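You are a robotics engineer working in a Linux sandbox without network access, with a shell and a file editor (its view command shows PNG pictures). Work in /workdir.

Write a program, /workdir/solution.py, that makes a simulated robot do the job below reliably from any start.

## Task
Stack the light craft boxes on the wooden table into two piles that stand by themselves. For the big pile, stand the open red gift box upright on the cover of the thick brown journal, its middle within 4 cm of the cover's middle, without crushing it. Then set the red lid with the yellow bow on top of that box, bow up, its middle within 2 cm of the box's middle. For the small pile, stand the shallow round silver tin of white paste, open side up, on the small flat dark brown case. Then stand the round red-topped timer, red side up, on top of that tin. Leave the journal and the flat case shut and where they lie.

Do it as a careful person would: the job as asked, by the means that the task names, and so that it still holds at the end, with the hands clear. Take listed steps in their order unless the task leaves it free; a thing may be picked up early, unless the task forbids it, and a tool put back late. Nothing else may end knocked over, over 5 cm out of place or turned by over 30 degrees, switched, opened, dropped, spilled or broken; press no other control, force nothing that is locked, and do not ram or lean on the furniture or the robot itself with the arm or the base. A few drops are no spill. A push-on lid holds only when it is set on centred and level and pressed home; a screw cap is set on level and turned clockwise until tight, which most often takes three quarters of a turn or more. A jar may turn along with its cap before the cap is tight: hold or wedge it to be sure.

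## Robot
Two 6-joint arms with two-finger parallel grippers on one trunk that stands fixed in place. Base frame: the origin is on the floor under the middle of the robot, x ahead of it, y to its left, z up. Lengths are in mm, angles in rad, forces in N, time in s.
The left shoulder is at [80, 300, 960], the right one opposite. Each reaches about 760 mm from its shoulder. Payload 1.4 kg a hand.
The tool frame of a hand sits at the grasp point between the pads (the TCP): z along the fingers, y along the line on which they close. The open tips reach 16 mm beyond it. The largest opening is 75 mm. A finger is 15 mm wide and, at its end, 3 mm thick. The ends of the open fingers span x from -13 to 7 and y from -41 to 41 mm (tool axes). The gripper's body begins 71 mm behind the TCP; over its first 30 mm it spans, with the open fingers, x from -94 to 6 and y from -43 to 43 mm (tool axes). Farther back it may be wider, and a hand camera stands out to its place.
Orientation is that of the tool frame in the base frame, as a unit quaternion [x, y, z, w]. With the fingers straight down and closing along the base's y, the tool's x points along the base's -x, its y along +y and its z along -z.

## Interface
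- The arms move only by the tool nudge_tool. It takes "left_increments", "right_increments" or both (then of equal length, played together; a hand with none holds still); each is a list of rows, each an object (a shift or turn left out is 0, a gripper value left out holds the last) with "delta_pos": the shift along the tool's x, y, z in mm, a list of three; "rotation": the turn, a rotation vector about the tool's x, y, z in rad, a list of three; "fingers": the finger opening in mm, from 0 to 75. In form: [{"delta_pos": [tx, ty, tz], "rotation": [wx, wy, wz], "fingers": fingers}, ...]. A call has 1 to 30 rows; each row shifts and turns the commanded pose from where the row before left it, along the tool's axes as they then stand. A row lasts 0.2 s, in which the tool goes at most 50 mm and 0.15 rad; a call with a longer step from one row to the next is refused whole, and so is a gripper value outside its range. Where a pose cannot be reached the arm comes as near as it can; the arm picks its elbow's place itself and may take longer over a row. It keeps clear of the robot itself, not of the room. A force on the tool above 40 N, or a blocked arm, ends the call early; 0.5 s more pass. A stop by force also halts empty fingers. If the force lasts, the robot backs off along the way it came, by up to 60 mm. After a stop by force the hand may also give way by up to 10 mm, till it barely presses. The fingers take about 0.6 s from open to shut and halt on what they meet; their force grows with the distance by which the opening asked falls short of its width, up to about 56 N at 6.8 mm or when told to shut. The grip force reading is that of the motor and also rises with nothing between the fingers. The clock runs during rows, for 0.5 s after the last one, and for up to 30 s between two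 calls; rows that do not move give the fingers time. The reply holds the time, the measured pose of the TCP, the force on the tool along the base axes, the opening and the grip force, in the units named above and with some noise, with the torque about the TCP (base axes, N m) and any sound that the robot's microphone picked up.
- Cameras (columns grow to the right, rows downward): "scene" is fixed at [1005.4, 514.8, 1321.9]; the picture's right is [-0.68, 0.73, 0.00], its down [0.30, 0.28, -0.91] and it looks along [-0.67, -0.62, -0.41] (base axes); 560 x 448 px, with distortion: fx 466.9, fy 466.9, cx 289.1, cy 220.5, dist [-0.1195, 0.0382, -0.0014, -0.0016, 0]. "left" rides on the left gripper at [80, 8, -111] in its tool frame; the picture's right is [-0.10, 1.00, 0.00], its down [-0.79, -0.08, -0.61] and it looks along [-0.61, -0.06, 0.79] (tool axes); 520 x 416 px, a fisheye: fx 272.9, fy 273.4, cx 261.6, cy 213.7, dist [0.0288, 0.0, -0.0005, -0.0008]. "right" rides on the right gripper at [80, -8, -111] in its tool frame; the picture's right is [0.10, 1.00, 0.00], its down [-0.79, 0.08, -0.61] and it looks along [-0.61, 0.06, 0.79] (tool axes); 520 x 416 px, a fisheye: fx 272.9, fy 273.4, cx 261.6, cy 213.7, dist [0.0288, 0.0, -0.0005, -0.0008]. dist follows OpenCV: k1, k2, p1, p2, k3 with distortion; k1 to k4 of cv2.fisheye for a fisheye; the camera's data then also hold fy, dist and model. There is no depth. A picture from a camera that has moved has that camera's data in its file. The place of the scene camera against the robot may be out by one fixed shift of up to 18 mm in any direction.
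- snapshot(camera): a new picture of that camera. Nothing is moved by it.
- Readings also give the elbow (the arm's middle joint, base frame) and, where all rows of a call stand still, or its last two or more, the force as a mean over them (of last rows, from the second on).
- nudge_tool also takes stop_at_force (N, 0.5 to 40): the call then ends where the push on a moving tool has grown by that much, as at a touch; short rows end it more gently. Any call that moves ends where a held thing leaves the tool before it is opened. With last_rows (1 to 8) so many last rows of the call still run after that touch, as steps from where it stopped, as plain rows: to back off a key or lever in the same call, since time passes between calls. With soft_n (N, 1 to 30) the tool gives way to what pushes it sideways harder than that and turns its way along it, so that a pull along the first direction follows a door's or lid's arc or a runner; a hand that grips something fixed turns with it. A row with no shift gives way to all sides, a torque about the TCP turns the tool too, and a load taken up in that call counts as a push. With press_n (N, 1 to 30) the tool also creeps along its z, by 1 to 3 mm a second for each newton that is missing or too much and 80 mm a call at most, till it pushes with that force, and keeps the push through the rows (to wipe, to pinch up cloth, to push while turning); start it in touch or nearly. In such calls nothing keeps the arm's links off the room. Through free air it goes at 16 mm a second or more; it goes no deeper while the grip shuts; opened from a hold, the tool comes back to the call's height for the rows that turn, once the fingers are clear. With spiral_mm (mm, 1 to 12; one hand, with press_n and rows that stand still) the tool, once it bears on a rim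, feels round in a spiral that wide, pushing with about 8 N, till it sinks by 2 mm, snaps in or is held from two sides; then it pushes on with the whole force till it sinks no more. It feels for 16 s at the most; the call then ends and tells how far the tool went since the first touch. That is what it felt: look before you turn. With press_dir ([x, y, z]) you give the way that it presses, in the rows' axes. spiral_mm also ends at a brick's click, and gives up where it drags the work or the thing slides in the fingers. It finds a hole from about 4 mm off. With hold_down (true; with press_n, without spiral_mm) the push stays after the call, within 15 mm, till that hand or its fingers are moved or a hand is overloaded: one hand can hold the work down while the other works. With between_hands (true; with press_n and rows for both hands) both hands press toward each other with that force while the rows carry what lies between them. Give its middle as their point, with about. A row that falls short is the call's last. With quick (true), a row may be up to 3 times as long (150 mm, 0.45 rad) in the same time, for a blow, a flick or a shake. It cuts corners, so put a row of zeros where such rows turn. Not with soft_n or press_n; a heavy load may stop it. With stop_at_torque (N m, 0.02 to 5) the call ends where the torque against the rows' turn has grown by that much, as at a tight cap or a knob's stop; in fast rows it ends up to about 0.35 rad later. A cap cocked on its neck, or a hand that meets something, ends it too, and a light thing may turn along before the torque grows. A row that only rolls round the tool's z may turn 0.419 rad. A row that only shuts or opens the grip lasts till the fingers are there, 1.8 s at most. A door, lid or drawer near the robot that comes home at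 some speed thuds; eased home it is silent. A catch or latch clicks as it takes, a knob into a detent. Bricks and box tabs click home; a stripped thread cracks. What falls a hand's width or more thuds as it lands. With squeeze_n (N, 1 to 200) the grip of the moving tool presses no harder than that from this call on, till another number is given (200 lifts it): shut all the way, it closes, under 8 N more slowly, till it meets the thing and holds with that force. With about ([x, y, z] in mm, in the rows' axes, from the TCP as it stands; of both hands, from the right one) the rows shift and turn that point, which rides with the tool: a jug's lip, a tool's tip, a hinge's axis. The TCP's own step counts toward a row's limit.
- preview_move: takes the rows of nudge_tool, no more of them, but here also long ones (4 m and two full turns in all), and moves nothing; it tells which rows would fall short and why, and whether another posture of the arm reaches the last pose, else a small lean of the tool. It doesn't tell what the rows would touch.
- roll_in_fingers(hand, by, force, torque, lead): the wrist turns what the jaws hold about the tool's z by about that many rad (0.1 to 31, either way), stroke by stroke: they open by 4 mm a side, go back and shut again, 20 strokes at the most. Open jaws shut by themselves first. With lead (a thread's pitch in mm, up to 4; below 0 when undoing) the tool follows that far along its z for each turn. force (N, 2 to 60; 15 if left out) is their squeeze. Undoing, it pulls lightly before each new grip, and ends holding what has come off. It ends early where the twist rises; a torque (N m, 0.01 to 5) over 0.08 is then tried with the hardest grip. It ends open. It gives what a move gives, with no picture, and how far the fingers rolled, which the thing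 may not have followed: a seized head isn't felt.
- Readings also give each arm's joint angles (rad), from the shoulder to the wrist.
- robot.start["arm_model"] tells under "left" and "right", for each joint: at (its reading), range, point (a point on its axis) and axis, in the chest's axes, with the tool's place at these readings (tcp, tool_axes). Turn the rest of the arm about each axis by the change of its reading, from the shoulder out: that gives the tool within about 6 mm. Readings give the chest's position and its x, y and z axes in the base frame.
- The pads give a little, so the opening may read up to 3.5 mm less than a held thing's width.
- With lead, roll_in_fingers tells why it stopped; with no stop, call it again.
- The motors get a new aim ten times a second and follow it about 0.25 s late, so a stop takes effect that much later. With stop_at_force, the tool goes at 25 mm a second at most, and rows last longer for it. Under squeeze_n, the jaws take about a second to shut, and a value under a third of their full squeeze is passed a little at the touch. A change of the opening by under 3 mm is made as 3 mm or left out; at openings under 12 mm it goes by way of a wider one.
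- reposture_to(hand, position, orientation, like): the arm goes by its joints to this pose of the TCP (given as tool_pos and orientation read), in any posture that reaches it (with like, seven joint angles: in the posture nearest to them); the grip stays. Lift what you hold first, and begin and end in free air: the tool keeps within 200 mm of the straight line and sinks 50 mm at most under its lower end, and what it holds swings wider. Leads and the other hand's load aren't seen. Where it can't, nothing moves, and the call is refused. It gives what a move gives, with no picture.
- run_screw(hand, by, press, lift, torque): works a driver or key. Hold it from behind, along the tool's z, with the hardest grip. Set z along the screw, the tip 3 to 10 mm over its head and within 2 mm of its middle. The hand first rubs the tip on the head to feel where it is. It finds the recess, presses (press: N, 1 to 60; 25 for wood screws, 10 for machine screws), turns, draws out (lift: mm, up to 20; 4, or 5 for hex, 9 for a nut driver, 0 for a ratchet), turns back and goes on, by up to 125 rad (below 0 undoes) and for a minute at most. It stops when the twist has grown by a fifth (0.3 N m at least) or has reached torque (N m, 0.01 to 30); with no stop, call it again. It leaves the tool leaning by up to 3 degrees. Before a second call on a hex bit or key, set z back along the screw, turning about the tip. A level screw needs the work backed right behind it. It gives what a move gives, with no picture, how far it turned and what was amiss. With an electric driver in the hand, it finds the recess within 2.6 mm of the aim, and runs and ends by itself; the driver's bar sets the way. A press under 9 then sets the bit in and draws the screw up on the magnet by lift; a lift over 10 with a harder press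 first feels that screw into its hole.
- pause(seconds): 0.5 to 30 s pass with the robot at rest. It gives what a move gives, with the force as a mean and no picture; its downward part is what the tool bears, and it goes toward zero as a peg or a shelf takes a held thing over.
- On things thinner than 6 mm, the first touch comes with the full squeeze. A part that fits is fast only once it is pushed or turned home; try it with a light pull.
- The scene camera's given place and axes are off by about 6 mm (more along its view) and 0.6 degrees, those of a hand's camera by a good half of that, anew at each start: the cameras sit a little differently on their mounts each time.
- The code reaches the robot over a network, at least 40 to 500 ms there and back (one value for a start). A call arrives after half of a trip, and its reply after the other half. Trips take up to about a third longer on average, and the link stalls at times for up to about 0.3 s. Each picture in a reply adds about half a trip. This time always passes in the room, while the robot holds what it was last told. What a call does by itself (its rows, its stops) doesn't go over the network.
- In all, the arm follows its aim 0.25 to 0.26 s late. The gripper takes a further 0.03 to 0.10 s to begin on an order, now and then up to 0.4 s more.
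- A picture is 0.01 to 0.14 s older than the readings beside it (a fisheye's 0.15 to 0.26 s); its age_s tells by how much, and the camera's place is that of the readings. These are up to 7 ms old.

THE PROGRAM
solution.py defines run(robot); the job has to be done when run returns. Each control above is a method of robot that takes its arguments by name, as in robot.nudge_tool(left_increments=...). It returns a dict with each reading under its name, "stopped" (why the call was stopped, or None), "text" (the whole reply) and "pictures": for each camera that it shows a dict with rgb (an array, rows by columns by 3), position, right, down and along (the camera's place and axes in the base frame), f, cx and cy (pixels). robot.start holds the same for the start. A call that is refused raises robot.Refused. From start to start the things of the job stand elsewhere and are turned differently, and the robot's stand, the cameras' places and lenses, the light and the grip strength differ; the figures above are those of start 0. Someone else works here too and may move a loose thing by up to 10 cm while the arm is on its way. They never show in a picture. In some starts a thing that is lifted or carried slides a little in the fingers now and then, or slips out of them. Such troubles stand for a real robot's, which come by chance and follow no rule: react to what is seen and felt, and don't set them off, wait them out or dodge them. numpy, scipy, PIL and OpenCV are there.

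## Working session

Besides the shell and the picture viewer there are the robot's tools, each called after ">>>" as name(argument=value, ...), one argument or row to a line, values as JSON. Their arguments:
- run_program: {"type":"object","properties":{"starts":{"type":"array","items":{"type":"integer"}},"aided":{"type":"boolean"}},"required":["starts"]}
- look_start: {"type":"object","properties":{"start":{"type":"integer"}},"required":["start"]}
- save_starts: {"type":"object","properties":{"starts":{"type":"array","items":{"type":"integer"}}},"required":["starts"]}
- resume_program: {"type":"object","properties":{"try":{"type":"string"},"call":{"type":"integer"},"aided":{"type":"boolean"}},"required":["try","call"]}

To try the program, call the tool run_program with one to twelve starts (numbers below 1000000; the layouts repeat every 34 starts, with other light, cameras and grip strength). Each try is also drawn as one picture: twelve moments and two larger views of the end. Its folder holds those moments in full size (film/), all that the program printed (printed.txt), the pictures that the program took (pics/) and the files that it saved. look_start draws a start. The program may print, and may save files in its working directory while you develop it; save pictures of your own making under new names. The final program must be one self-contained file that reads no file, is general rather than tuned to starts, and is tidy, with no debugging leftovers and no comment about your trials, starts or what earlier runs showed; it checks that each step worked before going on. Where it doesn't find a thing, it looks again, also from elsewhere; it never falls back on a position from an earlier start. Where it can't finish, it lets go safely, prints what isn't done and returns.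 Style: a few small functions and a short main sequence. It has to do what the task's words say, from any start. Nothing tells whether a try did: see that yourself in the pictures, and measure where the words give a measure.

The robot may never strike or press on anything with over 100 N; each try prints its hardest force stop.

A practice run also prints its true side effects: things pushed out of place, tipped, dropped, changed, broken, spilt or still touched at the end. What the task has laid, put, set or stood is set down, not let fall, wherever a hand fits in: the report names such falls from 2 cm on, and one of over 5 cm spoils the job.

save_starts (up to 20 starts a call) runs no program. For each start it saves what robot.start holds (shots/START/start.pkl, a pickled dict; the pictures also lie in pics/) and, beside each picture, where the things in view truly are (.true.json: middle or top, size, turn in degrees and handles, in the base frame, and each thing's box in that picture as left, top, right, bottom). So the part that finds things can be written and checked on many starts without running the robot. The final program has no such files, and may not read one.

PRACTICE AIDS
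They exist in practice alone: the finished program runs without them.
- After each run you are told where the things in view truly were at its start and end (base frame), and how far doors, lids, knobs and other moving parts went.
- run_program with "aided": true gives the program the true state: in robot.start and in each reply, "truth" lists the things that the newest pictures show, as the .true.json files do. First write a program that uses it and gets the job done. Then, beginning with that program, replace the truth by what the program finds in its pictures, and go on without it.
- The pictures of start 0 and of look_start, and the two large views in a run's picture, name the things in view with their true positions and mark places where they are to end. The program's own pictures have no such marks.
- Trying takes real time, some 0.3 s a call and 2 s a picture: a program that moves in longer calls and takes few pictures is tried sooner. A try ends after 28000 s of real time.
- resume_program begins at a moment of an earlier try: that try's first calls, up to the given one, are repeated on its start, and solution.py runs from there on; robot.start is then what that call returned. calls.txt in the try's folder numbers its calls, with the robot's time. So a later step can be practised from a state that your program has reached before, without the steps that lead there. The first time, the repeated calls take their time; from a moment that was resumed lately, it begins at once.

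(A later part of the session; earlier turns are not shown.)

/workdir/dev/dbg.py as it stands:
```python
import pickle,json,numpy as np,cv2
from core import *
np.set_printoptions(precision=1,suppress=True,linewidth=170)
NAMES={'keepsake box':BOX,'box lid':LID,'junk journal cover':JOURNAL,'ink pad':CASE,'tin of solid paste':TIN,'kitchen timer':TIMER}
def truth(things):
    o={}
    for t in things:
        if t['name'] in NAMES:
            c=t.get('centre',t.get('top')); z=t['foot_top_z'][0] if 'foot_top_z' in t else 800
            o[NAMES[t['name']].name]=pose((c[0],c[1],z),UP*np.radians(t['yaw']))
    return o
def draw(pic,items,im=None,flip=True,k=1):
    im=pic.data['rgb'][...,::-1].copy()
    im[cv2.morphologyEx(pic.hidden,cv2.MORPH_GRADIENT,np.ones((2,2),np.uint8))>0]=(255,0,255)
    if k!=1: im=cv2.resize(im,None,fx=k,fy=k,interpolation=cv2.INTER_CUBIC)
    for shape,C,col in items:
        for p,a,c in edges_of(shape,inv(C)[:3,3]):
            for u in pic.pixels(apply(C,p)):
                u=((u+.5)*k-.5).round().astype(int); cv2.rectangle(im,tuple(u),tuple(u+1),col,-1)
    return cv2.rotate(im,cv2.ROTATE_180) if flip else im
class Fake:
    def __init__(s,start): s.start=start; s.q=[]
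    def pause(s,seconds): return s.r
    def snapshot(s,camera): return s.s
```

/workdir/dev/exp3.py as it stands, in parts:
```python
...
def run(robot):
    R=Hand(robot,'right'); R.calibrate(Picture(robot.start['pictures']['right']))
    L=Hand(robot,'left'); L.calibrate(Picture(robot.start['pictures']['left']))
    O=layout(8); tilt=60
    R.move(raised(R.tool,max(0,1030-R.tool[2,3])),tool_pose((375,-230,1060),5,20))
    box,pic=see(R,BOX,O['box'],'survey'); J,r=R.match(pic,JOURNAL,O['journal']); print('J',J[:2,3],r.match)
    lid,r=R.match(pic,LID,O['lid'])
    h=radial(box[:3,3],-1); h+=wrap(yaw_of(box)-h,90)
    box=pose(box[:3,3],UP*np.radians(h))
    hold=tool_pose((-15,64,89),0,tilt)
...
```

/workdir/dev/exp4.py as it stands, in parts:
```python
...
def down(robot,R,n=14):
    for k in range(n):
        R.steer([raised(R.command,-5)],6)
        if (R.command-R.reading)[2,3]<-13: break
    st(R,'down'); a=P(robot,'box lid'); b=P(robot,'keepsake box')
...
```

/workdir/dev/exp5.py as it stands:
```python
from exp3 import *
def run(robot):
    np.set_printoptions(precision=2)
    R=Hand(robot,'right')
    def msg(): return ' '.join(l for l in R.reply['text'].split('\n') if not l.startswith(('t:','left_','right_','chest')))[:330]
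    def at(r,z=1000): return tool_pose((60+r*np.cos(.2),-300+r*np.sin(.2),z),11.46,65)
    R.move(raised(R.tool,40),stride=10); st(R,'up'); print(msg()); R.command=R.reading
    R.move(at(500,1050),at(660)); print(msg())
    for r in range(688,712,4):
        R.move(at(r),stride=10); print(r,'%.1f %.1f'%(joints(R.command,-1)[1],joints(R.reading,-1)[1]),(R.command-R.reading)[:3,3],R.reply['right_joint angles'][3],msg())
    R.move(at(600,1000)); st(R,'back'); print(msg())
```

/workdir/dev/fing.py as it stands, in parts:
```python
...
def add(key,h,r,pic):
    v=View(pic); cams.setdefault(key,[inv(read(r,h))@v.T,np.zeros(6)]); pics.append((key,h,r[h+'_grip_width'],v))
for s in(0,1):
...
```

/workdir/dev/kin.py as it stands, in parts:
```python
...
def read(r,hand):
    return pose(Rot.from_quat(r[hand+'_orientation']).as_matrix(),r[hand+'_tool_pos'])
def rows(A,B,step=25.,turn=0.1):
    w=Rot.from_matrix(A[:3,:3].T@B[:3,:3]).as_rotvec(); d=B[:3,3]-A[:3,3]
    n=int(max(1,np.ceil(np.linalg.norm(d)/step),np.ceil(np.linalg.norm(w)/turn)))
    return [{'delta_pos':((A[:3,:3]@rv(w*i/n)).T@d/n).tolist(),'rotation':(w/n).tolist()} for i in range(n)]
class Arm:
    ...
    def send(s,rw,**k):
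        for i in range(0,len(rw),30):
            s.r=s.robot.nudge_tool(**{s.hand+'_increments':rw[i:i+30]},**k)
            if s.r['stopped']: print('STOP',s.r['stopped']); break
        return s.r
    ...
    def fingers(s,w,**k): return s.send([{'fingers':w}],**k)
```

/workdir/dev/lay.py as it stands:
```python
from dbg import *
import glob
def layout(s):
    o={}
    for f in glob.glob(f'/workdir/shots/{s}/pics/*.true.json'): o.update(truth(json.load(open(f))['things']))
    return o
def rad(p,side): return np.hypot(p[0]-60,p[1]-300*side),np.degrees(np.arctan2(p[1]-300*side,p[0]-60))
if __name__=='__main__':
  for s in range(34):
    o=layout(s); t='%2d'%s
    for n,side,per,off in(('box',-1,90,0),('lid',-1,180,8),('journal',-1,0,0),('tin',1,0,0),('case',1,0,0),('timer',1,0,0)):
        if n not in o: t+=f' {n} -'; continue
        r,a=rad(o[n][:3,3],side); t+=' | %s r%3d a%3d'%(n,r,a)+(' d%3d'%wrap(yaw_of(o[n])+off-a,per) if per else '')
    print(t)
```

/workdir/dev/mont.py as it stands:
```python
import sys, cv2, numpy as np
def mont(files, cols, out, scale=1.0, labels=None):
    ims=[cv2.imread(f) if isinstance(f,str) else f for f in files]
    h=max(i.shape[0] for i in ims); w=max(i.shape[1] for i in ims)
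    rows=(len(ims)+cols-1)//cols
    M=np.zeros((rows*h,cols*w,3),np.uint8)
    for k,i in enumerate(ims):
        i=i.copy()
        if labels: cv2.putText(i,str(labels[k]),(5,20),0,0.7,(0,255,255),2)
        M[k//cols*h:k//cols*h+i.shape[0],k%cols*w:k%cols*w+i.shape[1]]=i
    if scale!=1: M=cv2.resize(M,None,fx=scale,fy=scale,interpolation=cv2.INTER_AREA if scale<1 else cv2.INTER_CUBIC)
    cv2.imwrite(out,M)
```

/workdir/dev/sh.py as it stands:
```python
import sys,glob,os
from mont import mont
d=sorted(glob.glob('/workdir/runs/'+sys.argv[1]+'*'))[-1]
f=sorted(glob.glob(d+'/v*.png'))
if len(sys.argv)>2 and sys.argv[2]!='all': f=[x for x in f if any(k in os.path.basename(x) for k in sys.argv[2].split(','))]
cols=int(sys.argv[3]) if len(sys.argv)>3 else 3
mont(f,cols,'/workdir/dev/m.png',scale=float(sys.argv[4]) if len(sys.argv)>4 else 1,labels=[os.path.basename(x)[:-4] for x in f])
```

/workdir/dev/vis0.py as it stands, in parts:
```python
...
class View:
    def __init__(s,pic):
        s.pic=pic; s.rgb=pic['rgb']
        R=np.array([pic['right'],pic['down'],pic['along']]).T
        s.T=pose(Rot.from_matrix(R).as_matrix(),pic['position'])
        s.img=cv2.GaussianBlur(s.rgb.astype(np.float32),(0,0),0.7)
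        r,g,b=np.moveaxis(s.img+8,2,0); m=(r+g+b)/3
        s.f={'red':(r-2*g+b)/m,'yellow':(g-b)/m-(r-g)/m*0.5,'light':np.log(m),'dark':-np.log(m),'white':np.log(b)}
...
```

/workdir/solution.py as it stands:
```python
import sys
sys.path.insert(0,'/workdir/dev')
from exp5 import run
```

View /workdir/dev/m.png

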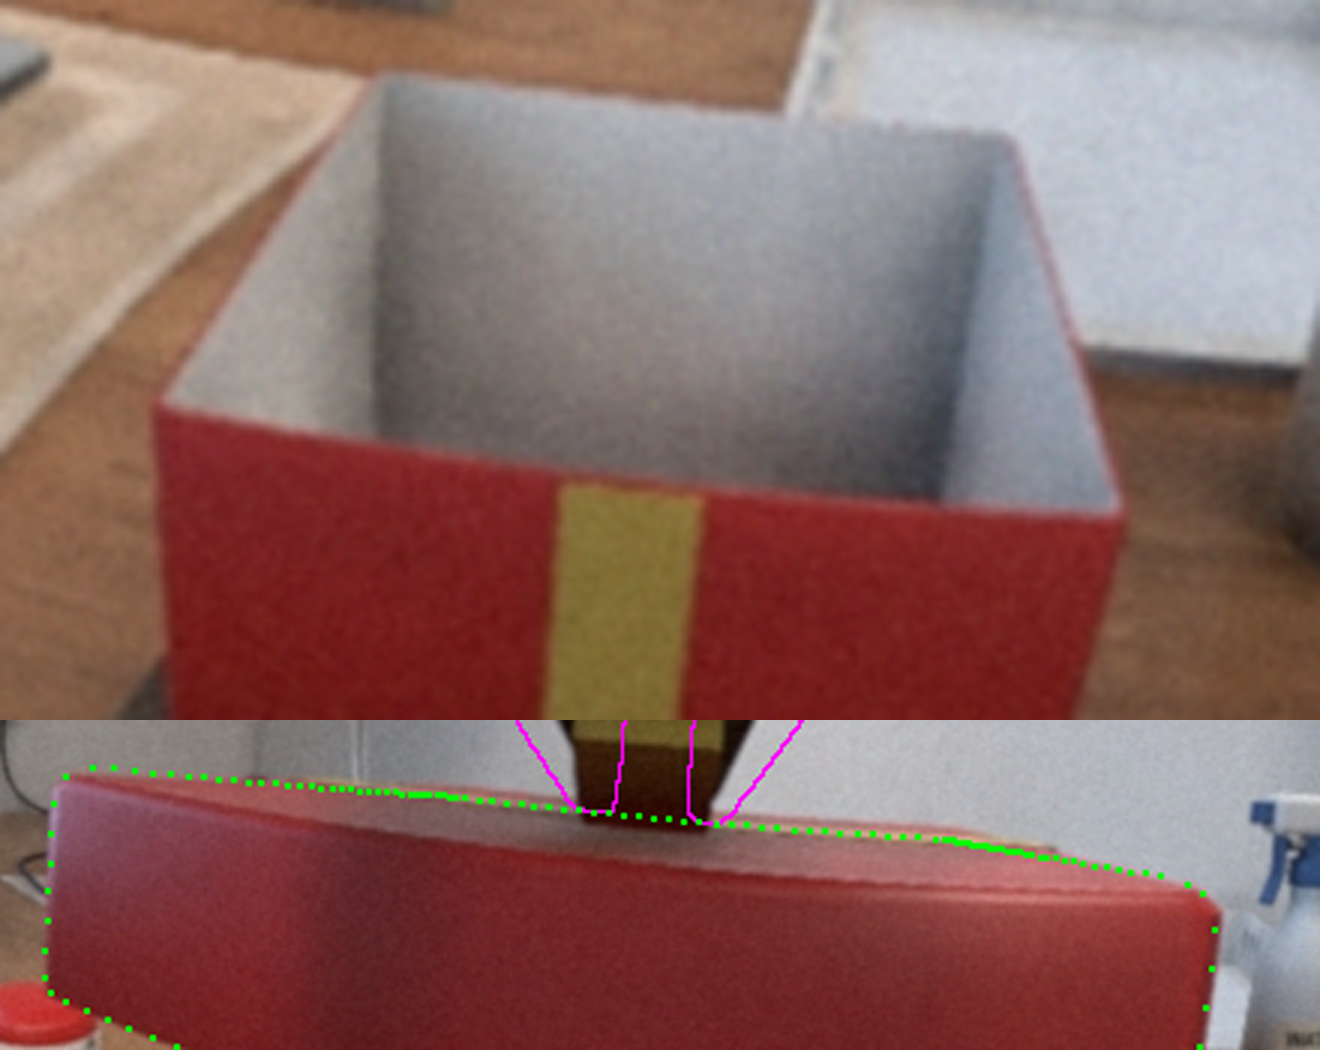

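```bash
cd /workdir/dev; cp core.py core_old.py; cat > core.py <<'E'
"""Stack the craft boxes into two piles.

The right hand builds the big pile and the left hand the small one. Each finds the things by
fitting their outlines to its own camera's pictures, which also shows how far its joint
readings are off.

Lengths are in mm; headings, tilts and symmetries are in degrees, other angles in rad.
Poses are 4 x 4 matrices in the base frame. A thing's origin is the middle of its foot.
"""
from collections import namedtuple
from itertools import product

import cv2
import numpy as np
from numpy.linalg import inv, norm
from scipy.linalg import block_diag
from scipy.spatial.transform import Rotation

TABLE = 800.0
UP = np.array([0.0, 0.0, 1.0])


class Trouble(Exception):
    """A step did not work."""


# ---------------------------------------------------------------- geometry

def pose(shift=(0, 0, 0), turn=(0, 0, 0)):
    result = np.eye(4)
    result[:3, :3] = Rotation.from_rotvec(turn).as_matrix()
    result[:3, 3] = shift
    return result


def level_pose(point, heading):
    return pose(point, UP * np.radians(heading))


def tool_pose(point, heading, tilt):
    """Fingers that lean from straight down by `tilt` toward `heading` and close level."""
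    return level_pose(point, heading) @ pose(turn=(0, np.radians(180 - tilt), 0))


def apply(frame, points):
    return points @ frame[:3, :3].T + frame[:3, 3]


def raised(frame, height):
    return pose(UP * height) @ frame


def turn_between(a, b):
    return Rotation.from_matrix(a[:3, :3].T @ b[:3, :3]).as_rotvec()


def blend(a, b, share):
    result = a @ pose(turn=turn_between(a, b) * share)
    result[:3, 3] += (b[:3, 3] - a[:3, 3]) * share
    return result


def heading_of(frame):
    return np.degrees(np.arctan2(frame[1, 0], frame[0, 0]))


def wrap(angle, period=360):
    return (angle + period / 2) % period - period / 2


def apart(a, b):
    return norm((a - b)[:2, 3])


# ---------------------------------------------------------------- the arm's links

UPPER_ARM, FOREARM, CROOK = 264.0, 252.3, 0.2405
LOWEST = np.array([-2.5, -1.5, 0.0, -1.49, -1.49, -1.98])
HIGHEST = np.array([2.5, 2.0, 2.97, 1.49, 1.49, 1.98])


def arm_base(side):
    return np.array([60.0, 300.0 * side, 960.0])


def joints(tool, side):
    """The six joint angles for a tool pose, and by how much the arm could stretch further."""
    x, y, z = tool[:3, :3].T
    wrist = tool[:3, 3] - 166.1 * z - 44.1 * x - arm_base(side)
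    swing = np.arctan2(wrist[1], wrist[0])
    out, left = pose(turn=UP * swing)[:3, :2].T
    pitch = np.arctan2(z @ out, z[2]) % (2 * np.pi)
    r, h = wrist @ out - 20 - 74.1 * np.sin(pitch), wrist[2] - 74.1 * np.cos(pitch)
    bend = np.arccos(np.clip((r * r + h * h - UPPER_ARM ** 2 - FOREARM ** 2) / (2 * UPPER_ARM * FOREARM), -1, 1))
    shoulder = np.arctan2(r, h) - np.arctan2(FOREARM * np.sin(bend), UPPER_ARM + FOREARM * np.cos(bend))
    hinge = np.cos(pitch) * out - np.sin(pitch) * UP
    angles = [swing, shoulder, bend + CROOK, pitch - shoulder - bend - CROOK,
              np.arcsin(z @ left), np.arctan2(-y @ hinge, x @ hinge)]
    return np.array(angles), UPPER_ARM + FOREARM - np.hypot(r, h)


def forward(angles, side):
    swing, shoulder, elbow, wrist, yaw, roll = angles
    return (pose(arm_base(side), UP * swing) @ pose((20, 0, 0), (0, shoulder, 0))
            @ pose(UP * UPPER_ARM, (0, elbow - CROOK, 0)) @ pose(UP * FOREARM, (0, wrist + CROOK, 0))
            @ pose(UP * 74.1, (-yaw, 0, 0)) @ pose(turn=UP * roll) @ pose((44.1, 0, 166.1)))


def corrected(tool, error, side):
    """The pose that errors of the six joints and a sag make of `tool`."""
    angles = joints(tool, side)[0]
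    return raised(forward(angles + error[:6], side) @ inv(forward(angles, side)) @ tool, error[6])


# ---------------------------------------------------------------- shapes

# `size` and `corner` give a thing's bounds, `top` the height at which the next one rests on it and
# `period` its symmetry (0: round). edges(eye) lists (points, directions, cue) of the lines along
# which a colour cue steps; `patches` are the (points, cue) by which it is searched for.
Shape = namedtuple("Shape", "name size corner top period edges patches")


def oblong(length, width, z, corner=0.0, centre=(0, 0)):
    arcs = np.linspace(0, np.pi / 2, 2 + int(corner / 3)) if corner else [0]
    return np.array([(centre[0] + sx * (length / 2 - corner + corner * np.cos(a)),
                      centre[1] + sy * (width / 2 - corner + corner * np.sin(a)), z)
                     for sx in (1, -1) for sy in (1, -1) for a in arcs])


def block(length, width, height, corner=0.0):
    return np.vstack([oblong(length, width, z, corner) for z in (0, height)])


def ring(diameter, z):
    return oblong(diameter, diameter, z, diameter / 2)


def outline(points, eye, step=4.0):
    """Points along the outline of a convex set as seen from `eye`, and its clockwise direction."""
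    ahead = points.mean(0) - eye
    across = np.cross(ahead, (0.3, 0.5, 0.1))
    axes = np.array([across, np.cross(ahead, across), ahead])
    seen = (points - eye) @ (axes / norm(axes, axis=1)[:, None]).T
    flat = seen[:, :2] / np.maximum(seen[:, 2:], 1)
    corners = points[cv2.convexHull(flat.astype(np.float32), returnPoints=False)[:, 0]]
    sides = np.roll(corners, -1, 0) - corners
    lengths = norm(sides, axis=1)
    ends = np.cumsum(lengths)
    way = np.arange(step / 2, ends[-1], step)
    k = np.searchsorted(ends, way)
    along = sides[k] / lengths[k, None]
    return corners[k] + along * (way - ends[k] + lengths[k])[:, None], along


def edge(points, eye, cue, keep=lambda x, y, z: np.isfinite(x)):
    points, along = outline(points, eye)
    kept = keep(*points.T)
    return points[kept], along[kept], cue


BOX_BODY, BOX_MOUTH = block(130, 130, 97), oblong(126.5, 126.5, 97)
LID_BODY = np.vstack([oblong(s, s, z, c) for s, z, c in [(139, 0, 5), (139, 25.7, 5), (136, 29.3, 3.5), (129, 30.8, 0)]])
RIBBON = oblong(18.8, 139, 30.4)
LABEL, SPINE = oblong(80.5, 55.5, 37, centre=(12, 25)), oblong(26, 200, 37, centre=(-60.8, 0))
CASE_BODY = block(109.5, 71.5, 15.5)
TIMER_CAP = np.vstack([ring(61, 50.2), ring(61, 51.6), ring(56.6, 57), ring(46, 59.3)])


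def box_edges(eye):
    if eye[2] < 101:
        return [edge(BOX_BODY, eye, "red", lambda x, y, z: np.minimum(abs(x), abs(y)) > 12)]
    return [edge(BOX_BODY, eye, "red", lambda x, y, z: (z < 96) & (np.minimum(abs(x), abs(y)) > 12)),
            edge(BOX_MOUTH, eye, "pale")]


def lid_edges(eye):
    body = edge(LID_BODY, eye, "red", lambda x, y, z: abs(x) > 12)
    if eye[2] - 30 < 0.2 * norm(eye):
        return [body]
    return [body, edge(RIBBON, eye, "not red", lambda x, y, z: abs(abs(y) - 44) < 20)]


def journal_edges(eye):
    return [edge(LABEL, eye, "light"), edge(SPINE, eye, "white")]


def case_edges(eye):
    return [edge(CASE_BODY, eye, "dark")]


def tin_edges(eye):
    """The rim hides the paste's near edge; its far edge lies lower."""
    near = ring(71.8, 0) @ eye > 0
    return [edge(np.where(near[:, None], ring(71.8, 24), ring(71.8, 19.9) * (0.967, 0.967, 1)), eye, "white")]


def timer_edges(eye):
    return [edge(TIMER_CAP, eye, "red")]


BOX = Shape("box", (130, 130, 97), 0, 71, 90, box_edges, [(BOX_MOUTH, "not red"), (BOX_MOUTH, "pale")])
LID = Shape("lid", (139, 139, 31), 5, 31, 180, lid_edges, [(LID_BODY, "red"), (RIBBON, "not red")])
JOURNAL = Shape("journal", (150, 200, 37), 0, 37, 360, journal_edges, [(LABEL, "light"), (SPINE, "white")])
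CASE = Shape("case", (110, 72, 15), 0, 15, 180, case_edges, [(CASE_BODY, "dark")])
TIN = Shape("tin", (72, 72, 24), 36, 21, 0, tin_edges, [(ring(70, 22), "white"), (ring(70, 22), "pale")])
TIMER = Shape("timer", (62, 62, 60), 31, 60, 0, timer_edges, [(ring(62, 54), "red")])
SHAPES = [LID, BOX, TIMER, TIN, CASE, JOURNAL]

# One finger, from its gripping face outward: its hull, and the straight edges that its camera sees.
FINGER = np.array([(9, 0, 17), (9, 3, 17), (-5, 0, 17), (-15, 0, 4), (9, 21, -48),
                   (9, 21, -62), (9, 0, -62), (-58, 0, -62), (-58, 21, -62)], float)
FINGER_EDGES = np.array([[(-45.4, 0, -43.0), (-18.3, 0, -1.6)], [(8.6, 1.7, 11.1), (8.6, 5.0, -7.4)],
                         [(8.9, 6.9, -16.5), (9.0, 18.2, -43.9)]])
PALM = np.array(list(product((-94, 9), (-55, 55), (-56, -125))), float)
# Points on the open fingers, the palm and the camera, which have to clear the things.
HAND_POINTS = np.vstack([np.linspace((x, 41 * s, 16), (x_back, 60 * s, -56), 7)
                         for s in (1, -1) for x, x_back in [(8, 8), (-6, -55)]]
                        + [PALM, list(product((65, 95), (-26, 0, 26), (-108, -135)))])


def distance_to(shape, place, points):
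    """How near the points come to a thing."""
    half = np.array(shape.size) / 2
    beyond = abs(apply(inv(place), points) - UP * half[2]) - half
    beside = norm(np.maximum(beyond[:, :2] + shape.corner, 0), axis=1) - shape.corner
    return np.hypot(np.maximum(beside, 0), np.maximum(beyond[:, 2], 0)).min()


# ---------------------------------------------------------------- pictures

class Picture:
    """A fisheye picture with its colour cues and a mask of what is hidden."""

    def __init__(self, data):
        self.data = data
        self.colour = cv2.GaussianBlur(data["rgb"].astype(np.float32), (0, 0), 0.7)
        r, g, b = np.moveaxis(self.colour + 8, 2, 0)
        grey = (r + g + b) / 3
        red = (r - 2 * g + b) / grey
        self.cues = {"red": red, "not red": -red, "light": np.log(grey), "dark": -np.log(grey),
                     "white": np.log(b), "pale": np.log(b / r)}
        rows, columns = np.indices(grey.shape)
        self.hidden = (np.hypot(columns - data["cx"], rows - data["cy"]) > 1.05 * data["f"]).astype(np.uint8)

    def pixels(self, points):
        d, k = self.data, self.data["dist"]
        radius = norm(points[..., :2], axis=-1, keepdims=True) + 1e-9
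        angle = np.arctan2(radius, points[..., 2:])
        bent = angle * np.polyval([k[3], k[2], k[1], k[0], 1], np.minimum(angle, 1.4) ** 2)
        return points[..., :2] / radius * bent * (d["f"], d["fy"]) + (d["cx"], d["cy"])

    def hide(self, points, frame):
        """Mask the pixels that a convex set covers; `frame` is its pose in the camera."""
        mask = np.zeros_like(self.hidden)
        rim = self.pixels(apply(frame, outline(points, inv(frame)[:3, 3])[0]))
        cv2.fillPoly(mask, [rim.round().astype(np.int32)], 1)
        self.hidden |= cv2.dilate(mask, np.ones((7, 7), np.uint8))

    @staticmethod
    def sample(image, pixels):
        return cv2.remap(image, pixels.astype(np.float32), None, cv2.INTER_LINEAR, borderMode=cv2.BORDER_REPLICATE)

    def shows(self, pixels):
        return cv2.remap(self.hidden, pixels.astype(np.float32), None, cv2.INTER_NEAREST, borderValue=1) == 0

    def find_edges(self, frame, points, along, cue, reach):
        """Look across a line for the step in its cue: pixels, normals, found, in view."""
        centre = self.pixels(apply(frame, points))
        normal = (self.pixels(apply(frame, points + along / 2)) - centre)[:, ::-1] * (1, -1)
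        normal /= norm(normal, axis=1, keepdims=True) + 1e-9
        offsets = np.arange(-reach - 2, reach + 2.1, 0.5)
        line = centre[:, None] + normal[:, None] * offsets[:, None]
        value, shown = self.sample(self.cues[cue], line), self.shows(line)
        drop = ((value[:, :-4] - value[:, 4:]) * shown[:, 2:-2])[:, 2:-2]
        best = (drop * np.exp(-0.5 * (offsets[4:-4] / reach) ** 2)).argmax(1)
        rows = np.arange(len(best))
        colours = self.sample(self.colour, line)[rows[:, None], best[:, None] + np.arange(9)]
        change = colours[:, -1] - colours[:, 0]
        share = np.einsum("nkc,nc->nk", colours - colours[:, :1], change) / (norm(change, axis=1)[:, None] ** 2 + 1e-6)
        offset = offsets[best + 4] + np.clip(2.25 - share.sum(1) / 2, -1.5, 1.5)
        in_view = shown[:, len(offsets) // 2]
        return centre + normal * offset[:, None], normal, in_view & (drop[rows, best] > 0.1), in_view


# `match` is the share of the lines in view that lies on an edge, `seen` the share that is in view.
Fit = namedtuple("Fit", "values doubt match seen")


def fit(picture, edges, place, doubt, reaches=(14, 10, 7, 5, 3, 2, 2)):
    """Find the values, zero within the covariance `doubt`, for which the pose place(values) in
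    the camera lays edges(eye) on the picture's edges."""
    values, prior = np.zeros(len(doubt)), inv(doubt)
    for reach in reaches:
        frame = place(values)
        parts = [(points, *picture.find_edges(frame, points, along, cue, reach))
                 for points, along, cue in edges(inv(frame)[:3, 3]) if len(points)]
        points, pixels, normals, found, in_view = (np.concatenate(column) for column in zip(*parts))

        def misses(v):
            return np.sum((picture.pixels(apply(place(v), points)) - pixels) * normals, axis=1)

        miss = misses(values)
        slope = np.array([(misses(values + step) - miss) / 1e-4 for step in np.eye(len(values)) * 1e-4]).T
        change = np.zeros(len(values))
        for _ in range(6):
            weight = found * 0.5 / (reach * (1 + (4 * (miss + slope @ change) / reach) ** 2))
            doubt = inv(slope.T * weight @ slope + prior)
            change = -doubt @ (slope.T * weight @ miss + prior @ values)
        values = values + change
    on_edge = found & (abs(misses(values)) < 1.2)
    return Fit(values, doubt, on_edge.sum() / max(in_view.sum(), 1), in_view.mean())


def spread(*deviations):
    return np.diag(np.square(deviations))


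def candidates(picture, camera, shape, level, count=6):
    """The likeliest poses of a thing that stands at height `level`, from the contrast round its patches."""
    cell, margin = 4.0, 34
    xs, ys = np.arange(140, 1020, cell), np.arange(-680, 680, cell)
    grid = np.stack([*np.meshgrid(xs, ys, indexing="ij"), np.zeros((len(xs), len(ys)))], -1)
    headings = np.arange(0, shape.period or 1, 6)
    scores = np.zeros((len(headings), len(xs) - 2 * margin, len(ys) - 2 * margin), np.float32)

    def from_above(cue, z):
        pixels = picture.pixels(apply(inv(camera), grid + UP * (level + z)))
        flat = picture.sample(cv2.GaussianBlur(picture.cues[cue], (0, 0), 1.2), pixels)
        return np.where(picture.shows(pixels), flat, np.nan)

    def shifted(flat, point):
        i, j = np.rint(point[:2] / cell).astype(int)
        return flat[margin + i:i - margin, margin + j:j - margin]

    for points, cue in shape.patches:
        inside = from_above(cue, points[:, 2].max())
        outside = np.minimum(inside, from_above(cue, points[:, 2].min()))
        rim, along = outline(points, points.mean(0) + UP * 5000, 14.0)
        outward = np.cross(UP, along) * 6
        for score, heading in zip(scores, headings):
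            turn = level_pose(0, heading)
            for inner, outer in zip(apply(turn, rim - outward), apply(turn, rim + outward)):
                step = np.clip(shifted(inside, inner) - shifted(outside, outer), -0.35, 0.35)
                score += np.where(np.isnan(step), 0, step)
    for _ in range(count):
        k, i, j = np.unravel_index(scores.argmax(), scores.shape)
        yield level_pose((xs[i + margin], ys[j + margin], level), headings[k])
        alike = abs(wrap(headings - headings[k], shape.period or 1)) < 40
        scores[alike, max(i - 8, 0):i + 9, max(j - 8, 0):j + 9] = -np.inf


# ---------------------------------------------------------------- a hand

class Hand:
    """One arm with its camera. Its readings are corrected by what the camera sees."""

    def __init__(self, robot, name):
        self.robot, self.name, self.side = robot, name, 1 if name == "left" else -1
        self.reply = robot.start
        self.command = self.reading
        self.error, self.doubt = np.zeros(7), spread(0.001, 0.03, 0.03, 0.03, 0.03, 0.03, 4)
        self.load, self.load_pose = None, None
        self.mount = self.find_mount(robot.start["pictures"][name])

    def find_mount(self, data):
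        """The camera's pose in the tool's frame, set right by the outline of the open fingers."""
        given = np.eye(4)
        given[:3] = np.c_[data["right"], data["down"], data["along"], data["position"]]
        given = inv(self.reading) @ given
        given = pose(given[:3, 3], turn_between(np.eye(4), given))
        lines = [(np.linspace(a, b, 16), np.tile((b - a) / norm(b - a) * side, (16, 1)), "dark")
                 for side in (1, -1) for a, b in (FINGER_EDGES + (0, self.opening / 2, 0)) * (1, side, 1)]

        def place(v):
            return inv(pose(v[:3]) @ given @ pose(turn=v[3:]))

        result = fit(Picture(data), lambda eye: lines, place, spread(4, 4, 4, 0.003, 0.003, 0.003),
                     (20, 16, 12, 8, 5, 3, 2, 2))
        return inv(place(result.values)) if result.match > 0.6 else given

    @property
    def reading(self):
        return pose(self.reply[self.name + "_tool_pos"],
                    Rotation.from_quat(self.reply[self.name + "_orientation"]).as_rotvec())

    @property
    def opening(self):
        return self.reply[self.name + "_grip_width"]

    @property
    def tool(self):
        return corrected(self.reading, self.error, self.side)

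    def as_read(self, tool):
        return corrected(tool, -self.error, self.side)

    def bearing(self, place):
        x, y, _ = place[:3, 3] - arm_base(self.side)
        return np.degrees(np.arctan2(y, x))

    def reaches(self, *tools):
        for tool in tools:
            angles, slack = joints(self.as_read(tool), self.side)
            if slack < 2 or np.any(angles < LOWEST) or np.any(angles > HIGHEST):
                return False
        return True

    def send(self, rows, **options):
        for first in range(0, len(rows), 30):
            self.reply = self.robot.nudge_tool(**{self.name + "_increments": rows[first:first + 30]}, **options)
            if self.reply["stopped"] or "out of reach" in self.reply["text"]:
                self.command = self.reading
                raise Trouble(f"the {self.name} arm stopped short: {self.reply['stopped'] or 'out of reach'}")

    def steer(self, commands, stride):
        """Take the commanded pose along straight lines, `stride` mm a row, but not beyond the arm's stretch."""
        rows = []
        for goal in commands:
            start = self.command
            length = max(norm((goal - start)[:3, 3]), 250 * norm(turn_between(start, goal)))
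            for share in np.linspace(0, 1, int(length / stride) + 2)[1:]:
                after = blend(start, goal, share)
                angles, slack = joints(after, self.side)
                after[:3, 3] += pose(turn=UP * angles[0])[:3, 0] * min(slack, 0)
                rows.append({"delta_pos": (inv(self.command) @ after)[:3, 3].tolist(),
                             "rotation": turn_between(self.command, after).tolist()})
                self.command = after
        self.send(rows)

    def move(self, *tools, stride=25.0):
        self.steer([self.as_read(tool) for tool in tools], stride)

    def glide(self, *tools):
        """Move on slowly, keeping what the command makes up for friction."""
        lead = self.command @ inv(self.reading)
        self.steer([lead @ self.as_read(tool) for tool in tools], 8)

    def home_in(self, tool, within=(1.0, 1.0, 2.0)):
        """Make up for the joints' friction until the tool is at `tool`."""
        for _ in range(6):
            miss, turn = (tool - self.tool)[:3, 3], turn_between(self.tool, tool)
            if np.all(abs(miss) < within) and norm(turn) < 0.015:
                return
            self.steer([pose(miss * 0.8) @ self.command @ pose(turn=turn * 0.6)], 8)
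            if norm((self.command - self.reading)[:3, 3]) > 28:
                self.steer([self.reading], 8)
                raise Trouble(f"something is in the {self.name} hand's way")

    def lower(self, tool):
        """Sink until the load rests, which it should with the tool at `tool`; gives the height that is left."""
        still = 0
        while True:
            miss, before = (tool - self.tool)[:3, 3], self.reading[2, 3]
            if miss[2] > 5 or still >= 2 and (miss[2] > -4 or before - self.command[2, 3] > 18):
                return -miss[2]
            self.steer([pose((*miss[:2] * (0 if still else 0.4), -3.5)) @ self.command], 8)
            still = still + 1 if before - self.reading[2, 3] < 0.8 else 0

    def grip(self, opening, squeeze=200):
        self.send([{"fingers": opening}], squeeze_n=squeeze)

    def look(self):
        self.reply = self.robot.pause(seconds=0.5)
        picture = Picture(self.robot.snapshot(camera=self.name)["pictures"][self.name])
        picture.hide(PALM, inv(self.mount))
        for side in (1, -1):
            picture.hide((FINGER + (0, self.opening / 2, 0)) * (1, side, 1), inv(self.mount))
        self.doubt = self.doubt + spread(0, 0.002, 0.002, 0.003, 0.003, 0.003, 1)
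        return picture

    def match(self, picture, shape, guess, loose=False):
        """Fit a thing near `guess` along with the arm's errors; a loose fit also frees its height and lean."""
        reading, rise, lean = self.reading, 15 if loose else 0.3, 0.15 if loose else 0.002

        def thing(v):
            return pose(v[:3]) @ guess @ pose(turn=v[3:6])

        def place(v):
            return inv(corrected(reading, self.error + v[6:], self.side) @ self.mount) @ thing(v)

        doubt = block_diag(spread(20, 20, rise, lean, lean, 0.2 if shape.period else 1e-4), self.doubt)
        result = fit(picture, shape.edges, place, doubt)
        return thing(result.values), result

    def locate(self, picture, shape, guesses, loose=False, seen=0.4):
        """The pose of a thing near the best of the guesses, or None."""
        matches = [self.match(picture, shape, guess, loose) for guess in guesses]
        matches = [(place, result) for place, result in matches if result.match > 0.72 and result.seen > seen
                   and result.values[6:] @ inv(self.doubt) @ result.values[6:] < 30]
        if not matches:
            return None
        place, result = max(matches, key=lambda pair: pair[1].match * pair[1].seen ** 0.3)
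        self.error, self.doubt = self.error + result.values[6:], result.doubt[6:, 6:]
        return place

    def search(self, picture, shape, level, loose=False):
        return self.locate(picture, shape, candidates(picture, self.tool @ self.mount, shape, level), loose)

    def check_load(self, picture):
        """Measure how the load sits in the fingers, and mask it in the picture."""
        shape, before = self.load, self.load_pose

        def held(v):
            return pose(v[:3], v[3:]) @ before

        result = fit(picture, shape.edges, lambda v: inv(self.mount) @ held(v), spread(4, 1.5, 4, 0.03, 0.08, 0.03))
        if result.match < 0.6 or result.seen < 0.1:
            raise Trouble(f"the {shape.name} does not sit right in the fingers")
        self.load_pose = held(result.values)
        picture.hide(block(*shape.size, shape.corner), inv(self.mount) @ self.load_pose)

    def holding(self, place):
        """The tool's pose that brings the load to `place`."""
        return place @ inv(self.load_pose)


# ---------------------------------------------------------------- finding things

def overview(hand):
    return tool_pose((300, 215 * hand.side, 1100), -8 * hand.side, 25)


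def viewpoint(hand, point, distance=260):
    """A pose from which the camera looks down at a point, past the fingertips and as steeply as it can."""
    heading = hand.bearing(pose(point))
    for further, tilt in product((0, 60, 120, 200), (15, 25, 35, 45, 55)):
        eye = point - (distance + further) * tool_pose(0, heading, tilt + 18)[:3, 2]
        tool = tool_pose(eye, heading, tilt) @ pose(-hand.mount[:3, 3])
        if hand.reaches(tool):
            return tool
    return overview(hand)


def note_things(hand, picture, places):
    """Note all things that stand on the table in this picture and are not known yet."""
    for shape in SHAPES:
        if shape.name not in places and (place := hand.search(picture, shape, TABLE)) is not None:
            places[shape.name] = place


def seek(hand, shape, places, levels):
    """Look over the table from one viewpoint after another for a thing at one of the levels."""
    spots = [(470, 150), (450, 330), (680, 130), (450, -30)]
    for tool in [overview(hand)] + [viewpoint(hand, np.array([x, y * hand.side, TABLE]), 340) for x, y in spots]:
        hand.move(tool)
        picture = hand.look()
        for loose, level in product((False, True), levels):
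            if (place := hand.search(picture, shape, level, loose)) is not None:
                return place
    raise Trouble(f"the {shape.name} is not to be found")


def find(hand, shape, places, levels=(TABLE,)):
    """Take a close look at a thing; if it is not where it was, seek it first."""
    for _ in range(3):
        guess = places[shape.name] if shape.name in places else seek(hand, shape, places, levels)
        hand.move(viewpoint(hand, guess[:3, 3] + UP * shape.size[2] * 0.7))
        picture = hand.look()
        for attempt in (lambda: hand.locate(picture, shape, [guess]),
                        *(lambda z=level: hand.search(picture, shape, z) for level in levels),
                        lambda: hand.locate(picture, shape, [guess], loose=True)):
            if (place := attempt()) is not None:
                break
        if place is None:
            places.pop(shape.name, None)
            continue
        places[shape.name] = place
        if apart(place, guess) < 50:
            return place
    raise Trouble(f"the {shape.name} cannot be made out")


# ---------------------------------------------------------------- planning a move

def bow_hold(behind, tilt):
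    """Across the bow's near loop, which is turned a little against the lid."""
    return level_pose(0, 8) @ tool_pose((-behind, 0, 49), 0, tilt)


# `holds` are poses of the tool on the thing, those that reach farthest last. `way_in` are steps
# (back, up) from there by which the open fingers come in. `widths` is the range of a good hold.
Grip = namedtuple("Grip", "holds way_in shut squeeze widths lift")
GRIPS = {
    "box": Grip([tool_pose((-15, 64, 89), 0, tilt) for tilt in (50, 55, 60, 64, 68, 72)],
                [(60, 55), (0, 30), (0, 0)], 1.5, 8, (2.2, 6), 115),
    "lid": Grip([bow_hold(26, 60), bow_hold(34, 63)], [(30, 55), (0, 25), (0, 0)], 0, 15, (13, 21), 165),
    "tin": Grip([tool_pose((-4, 0, 21), 0, tilt) for tilt in (30, 38, 46)],
                [(35, 50), (35, 0)], 0, 14, (66, 74), 75),
    "timer": Grip([tool_pose((-4, 0, 30), 0, tilt) for tilt in (30, 38, 46)],
                  [(35, 60), (35, 0)], 0, 14, (56, 65), 85),
}


def way_in(shape, place, hold):
    return [place @ pose((-back, 0, up)) @ hold for back, up in GRIPS[shape.name].way_in]


def lid_way(box):
    """The lid comes down with its near left corner first and outside the box, slides till its
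    skirt lies against the walls there, and then swings level and down."""
    steps = [(-6, 20, 1), (-6, 4, 1), (4, 4, 1), (3, -12, 0.3), (2, -26, 0)]
    return [box @ pose((slide, -slide, 97 + rise), np.radians((-5, -6, 0)) * lean) for slide, rise, lean in steps]


def way_down(shape, base):
    """The last poses of a thing that is put on `base`, the pose of what is to bear it."""
    if shape is LID:
        return lid_way(base)
    top = {"box": JOURNAL, "tin": CASE, "timer": TIN}[shape.name].top
    return [raised(base, top + 22 if shape is BOX else top + 50), raised(base, top)]


def turned(hand, place, period):
    """The poses that look the same as `place`, those first that face away from the arm."""
    options = [place @ level_pose(0, heading) for heading in range(0, 360, period or 15)]
    return sorted(options, key=lambda option: abs(wrap(heading_of(option) - hand.bearing(place))))


def roomiest(hand, options, tools_for, places, ignore):
    """Of the poses whose tools the arm reaches, an early one that keeps the hand clear of other things, or None."""
    best, best_score = None, -np.inf
    for rank, option in enumerate(options):
        tools = tools_for(option)
        points = np.vstack([apply(tool, HAND_POINTS) for tool in tools])
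        room = min([20] + [distance_to(shape, places[shape.name], points)
                           for shape in SHAPES if shape.name in places and shape not in ignore])
        if room > 3 and room - rank > best_score and hand.reaches(*tools):
            best, best_score = option, room - rank
    return best


def plan_pick(hand, shape, hold, places):
    def tools_for(place):
        return way_in(shape, place, hold) + [place @ hold, raised(place @ hold, GRIPS[shape.name].lift)]

    return roomiest(hand, turned(hand, places[shape.name], shape.period), tools_for, places, [shape])


def box_spot(hand, journal):
    """Where the box goes: as near the cover's middle as the hand can later bring the lid."""
    middle = level_pose(journal[:3, 3], hand.bearing(journal))
    for back in range(0, 31):
        spot = middle @ level_pose((-back, 0, 0), -8)
        box = raised(spot, JOURNAL.top) @ pose((6, 0, 0))
        if hand.reaches(*(lid @ GRIPS["lid"].holds[-1] for lid in lid_way(box))):
            break
    return spot


def plan_put(hand, shape, base, hold, places):
    place = places[base.name]
    if shape is BOX:
        options = [box_spot(hand, place)]
    else:
        options = turned(hand, place, base.period if shape is LID else 0)
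    return roomiest(hand, options, lambda spot: [step @ hold for step in way_down(shape, spot)], places, [shape, base])


def plan(hand, shape, base, places):
    """A hold that serves at both ends, and the thing's pose as it is taken; None if there is none."""
    for hold in GRIPS[shape.name].holds:
        if plan_put(hand, shape, base, hold, places) is not None:
            if (place := plan_pick(hand, shape, hold, places)) is not None:
                return hold, place
    return None


# ---------------------------------------------------------------- taking and putting

def pick_up(hand, shape, place, hold, places):
    """Come in with a look on the way and one at the end, grip gently and lift; gives where the thing stood."""
    grip = GRIPS[shape.name]
    hover = way_in(shape, place, hold)[0]
    hand.move(raised(hover, max(hand.tool[2, 3] - hover[2, 3] - 40, 0) / 2), hover)
    for last in (False, True):
        seen = hand.locate(hand.look(), shape, [place], seen=0.15)
        if seen is None or apart(seen, place) > 20:
            raise Trouble(f"the {shape.name} is no longer where it was")
        place = places[shape.name] = seen
        if not last:
            hand.move(*way_in(shape, place, hold)[1:], stride=12)
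            hand.home_in(way_in(shape, place, hold)[-1], (2, 2, 2.5))
    if grip.way_in[-1] != (0, 0):
        hand.home_in(way_in(shape, place, hold)[-1])
        hand.glide(place @ hold)
    hand.home_in(place @ hold, (1.5, 1.5, 2))
    hand.grip(grip.widths[1] + 8)  if grip.widths[1] < 60 else None
    hand.grip(grip.shut, grip.squeeze)
    if not grip.widths[0] < hand.opening < grip.widths[1]:
        raise Trouble(f"the fingers missed the {shape.name}")
    hand.load, hand.load_pose = shape, inv(hand.tool) @ place
    hand.move(raised(hand.tool, 25), stride=8)
    return place


def set_down(hand, place):
    """Lower the load till it rests at `place`, let go and draw the fingers back."""
    hand.lower(hand.holding(place))
    let_go(hand)


def let_go(hand):
    hand.load = None
    hand.grip(min(hand.opening + 40, 75))
    hand.move(raised(hand.tool @ pose(UP * -45), 25), stride=10)
    hand.grip(75)


def sight(hand, base, places, seen=0.4):
    """Check the load, and look past it at the thing that is to bear it."""
    picture = hand.look()
    hand.check_load(picture)
    guess = places[base.name]
    place = hand.locate(picture, base, [guess], seen=seen)
    if place is None:
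        place = hand.search(picture, base, guess[2, 3])
    if place is None:
        raise Trouble(f"the {base.name} is no longer where it was")
    places[base.name] = place
    return apart(place, guess) < 20


def aim(hand, shape, base, places):
    spot = plan_put(hand, shape, base, inv(hand.load_pose), places)
    if spot is None:
        raise Trouble(f"the hand cannot bring the {shape.name} to the {base.name}")
    return way_down(shape, spot)


def put_box(hand, places):
    """The box hides half of the picture, so the journal is sighted from its right."""
    journal = places["journal"]
    hand.move(level_pose(journal[:3, 3], hand.bearing(journal)) @ tool_pose((-230, -70, 225), -22, 48))
    sight(hand, JOURNAL, places)
    above, goal = aim(hand, BOX, JOURNAL, places)
    hand.move(hand.holding(goal @ pose((-150, 0, 75))), hand.holding(above), stride=18)
    hand.check_load(hand.look())
    hand.home_in(hand.holding(above), (2, 2, 6))
    set_down(hand, goal)
    return goal


def put_lid(hand, places):
    above = aim(hand, LID, BOX, places)[0]
    hand.move(hand.holding(raised(above, 15) @ pose((-120, 0, 0))), hand.holding(raised(above, 8)), stride=18)
    for _ in range(3):
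        hand.home_in(hand.holding(above), (2, 2, 3))
        sight(hand, BOX, places, seen=0.08)
        above, outside, against, sunk, goal = aim(hand, LID, BOX, places)
        hand.home_in(hand.holding(above), (1.5, 1.5, 4))
        hand.home_in(hand.holding(outside), (2, 2, 2.5))
        hand.home_in(hand.holding(against), (2, 2, 4))
        hand.glide(hand.holding(sunk))
        if hand.lower(hand.holding(goal)) < 8:
            let_go(hand)
            return goal
        hand.move(hand.holding(raised(goal, 25)), hand.holding(above), stride=8)
    raise Trouble("the lid does not go onto the box")


def put_round(hand, shape, base, places):
    for _ in range(3):
        above = hand.holding(aim(hand, shape, base, places)[0])
        hand.move(raised(above, max(hand.tool[2, 3] - above[2, 3], 0)), above, stride=18)
        if sight(hand, base, places):
            break
    goal = aim(hand, shape, base, places)[-1]
    hand.move(hand.holding(raised(goal, 14)), stride=12)
    hand.check_load(hand.look())
    hand.home_in(hand.holding(raised(goal, 14)), (1, 1, 5))
    set_down(hand, goal)
    return goal


def turn_lid(hand, places):
    """Turn the lid a quarter turn where it lies, so that its bow points away from the arm."""
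    for tilt in (25, 35, 45):
        hold = bow_hold(0, tilt)
        place = plan_pick(hand, LID, hold, places)
        if place is None:
            continue
        turn = level_pose(0, -90 * np.sign(wrap(heading_of(place) + 8 - hand.bearing(place))))
        if hand.reaches(place @ turn @ hold, raised(place @ turn @ hold, 70)):
            place = pick_up(hand, LID, place, hold, places)
            hand.move(*(hand.holding(raised(step, 45)) for step in (place, place @ turn)), stride=15)
            hand.check_load(hand.look())
            places["lid"] = place @ turn
            hand.move(hand.holding(raised(places["lid"], 14)), stride=12)
            hand.home_in(hand.holding(raised(places["lid"], 14)), (2, 2, 5))
            set_down(hand, places["lid"])
            return
    raise Trouble("the hand cannot take the lid by its bow")


def carry(hand, shape, base, places):
    """Take a thing and put it on its base; if that fails with the thing still in hand, put it back."""
    if (chosen := plan(hand, shape, base, places)) is None:
        if shape is not LID:
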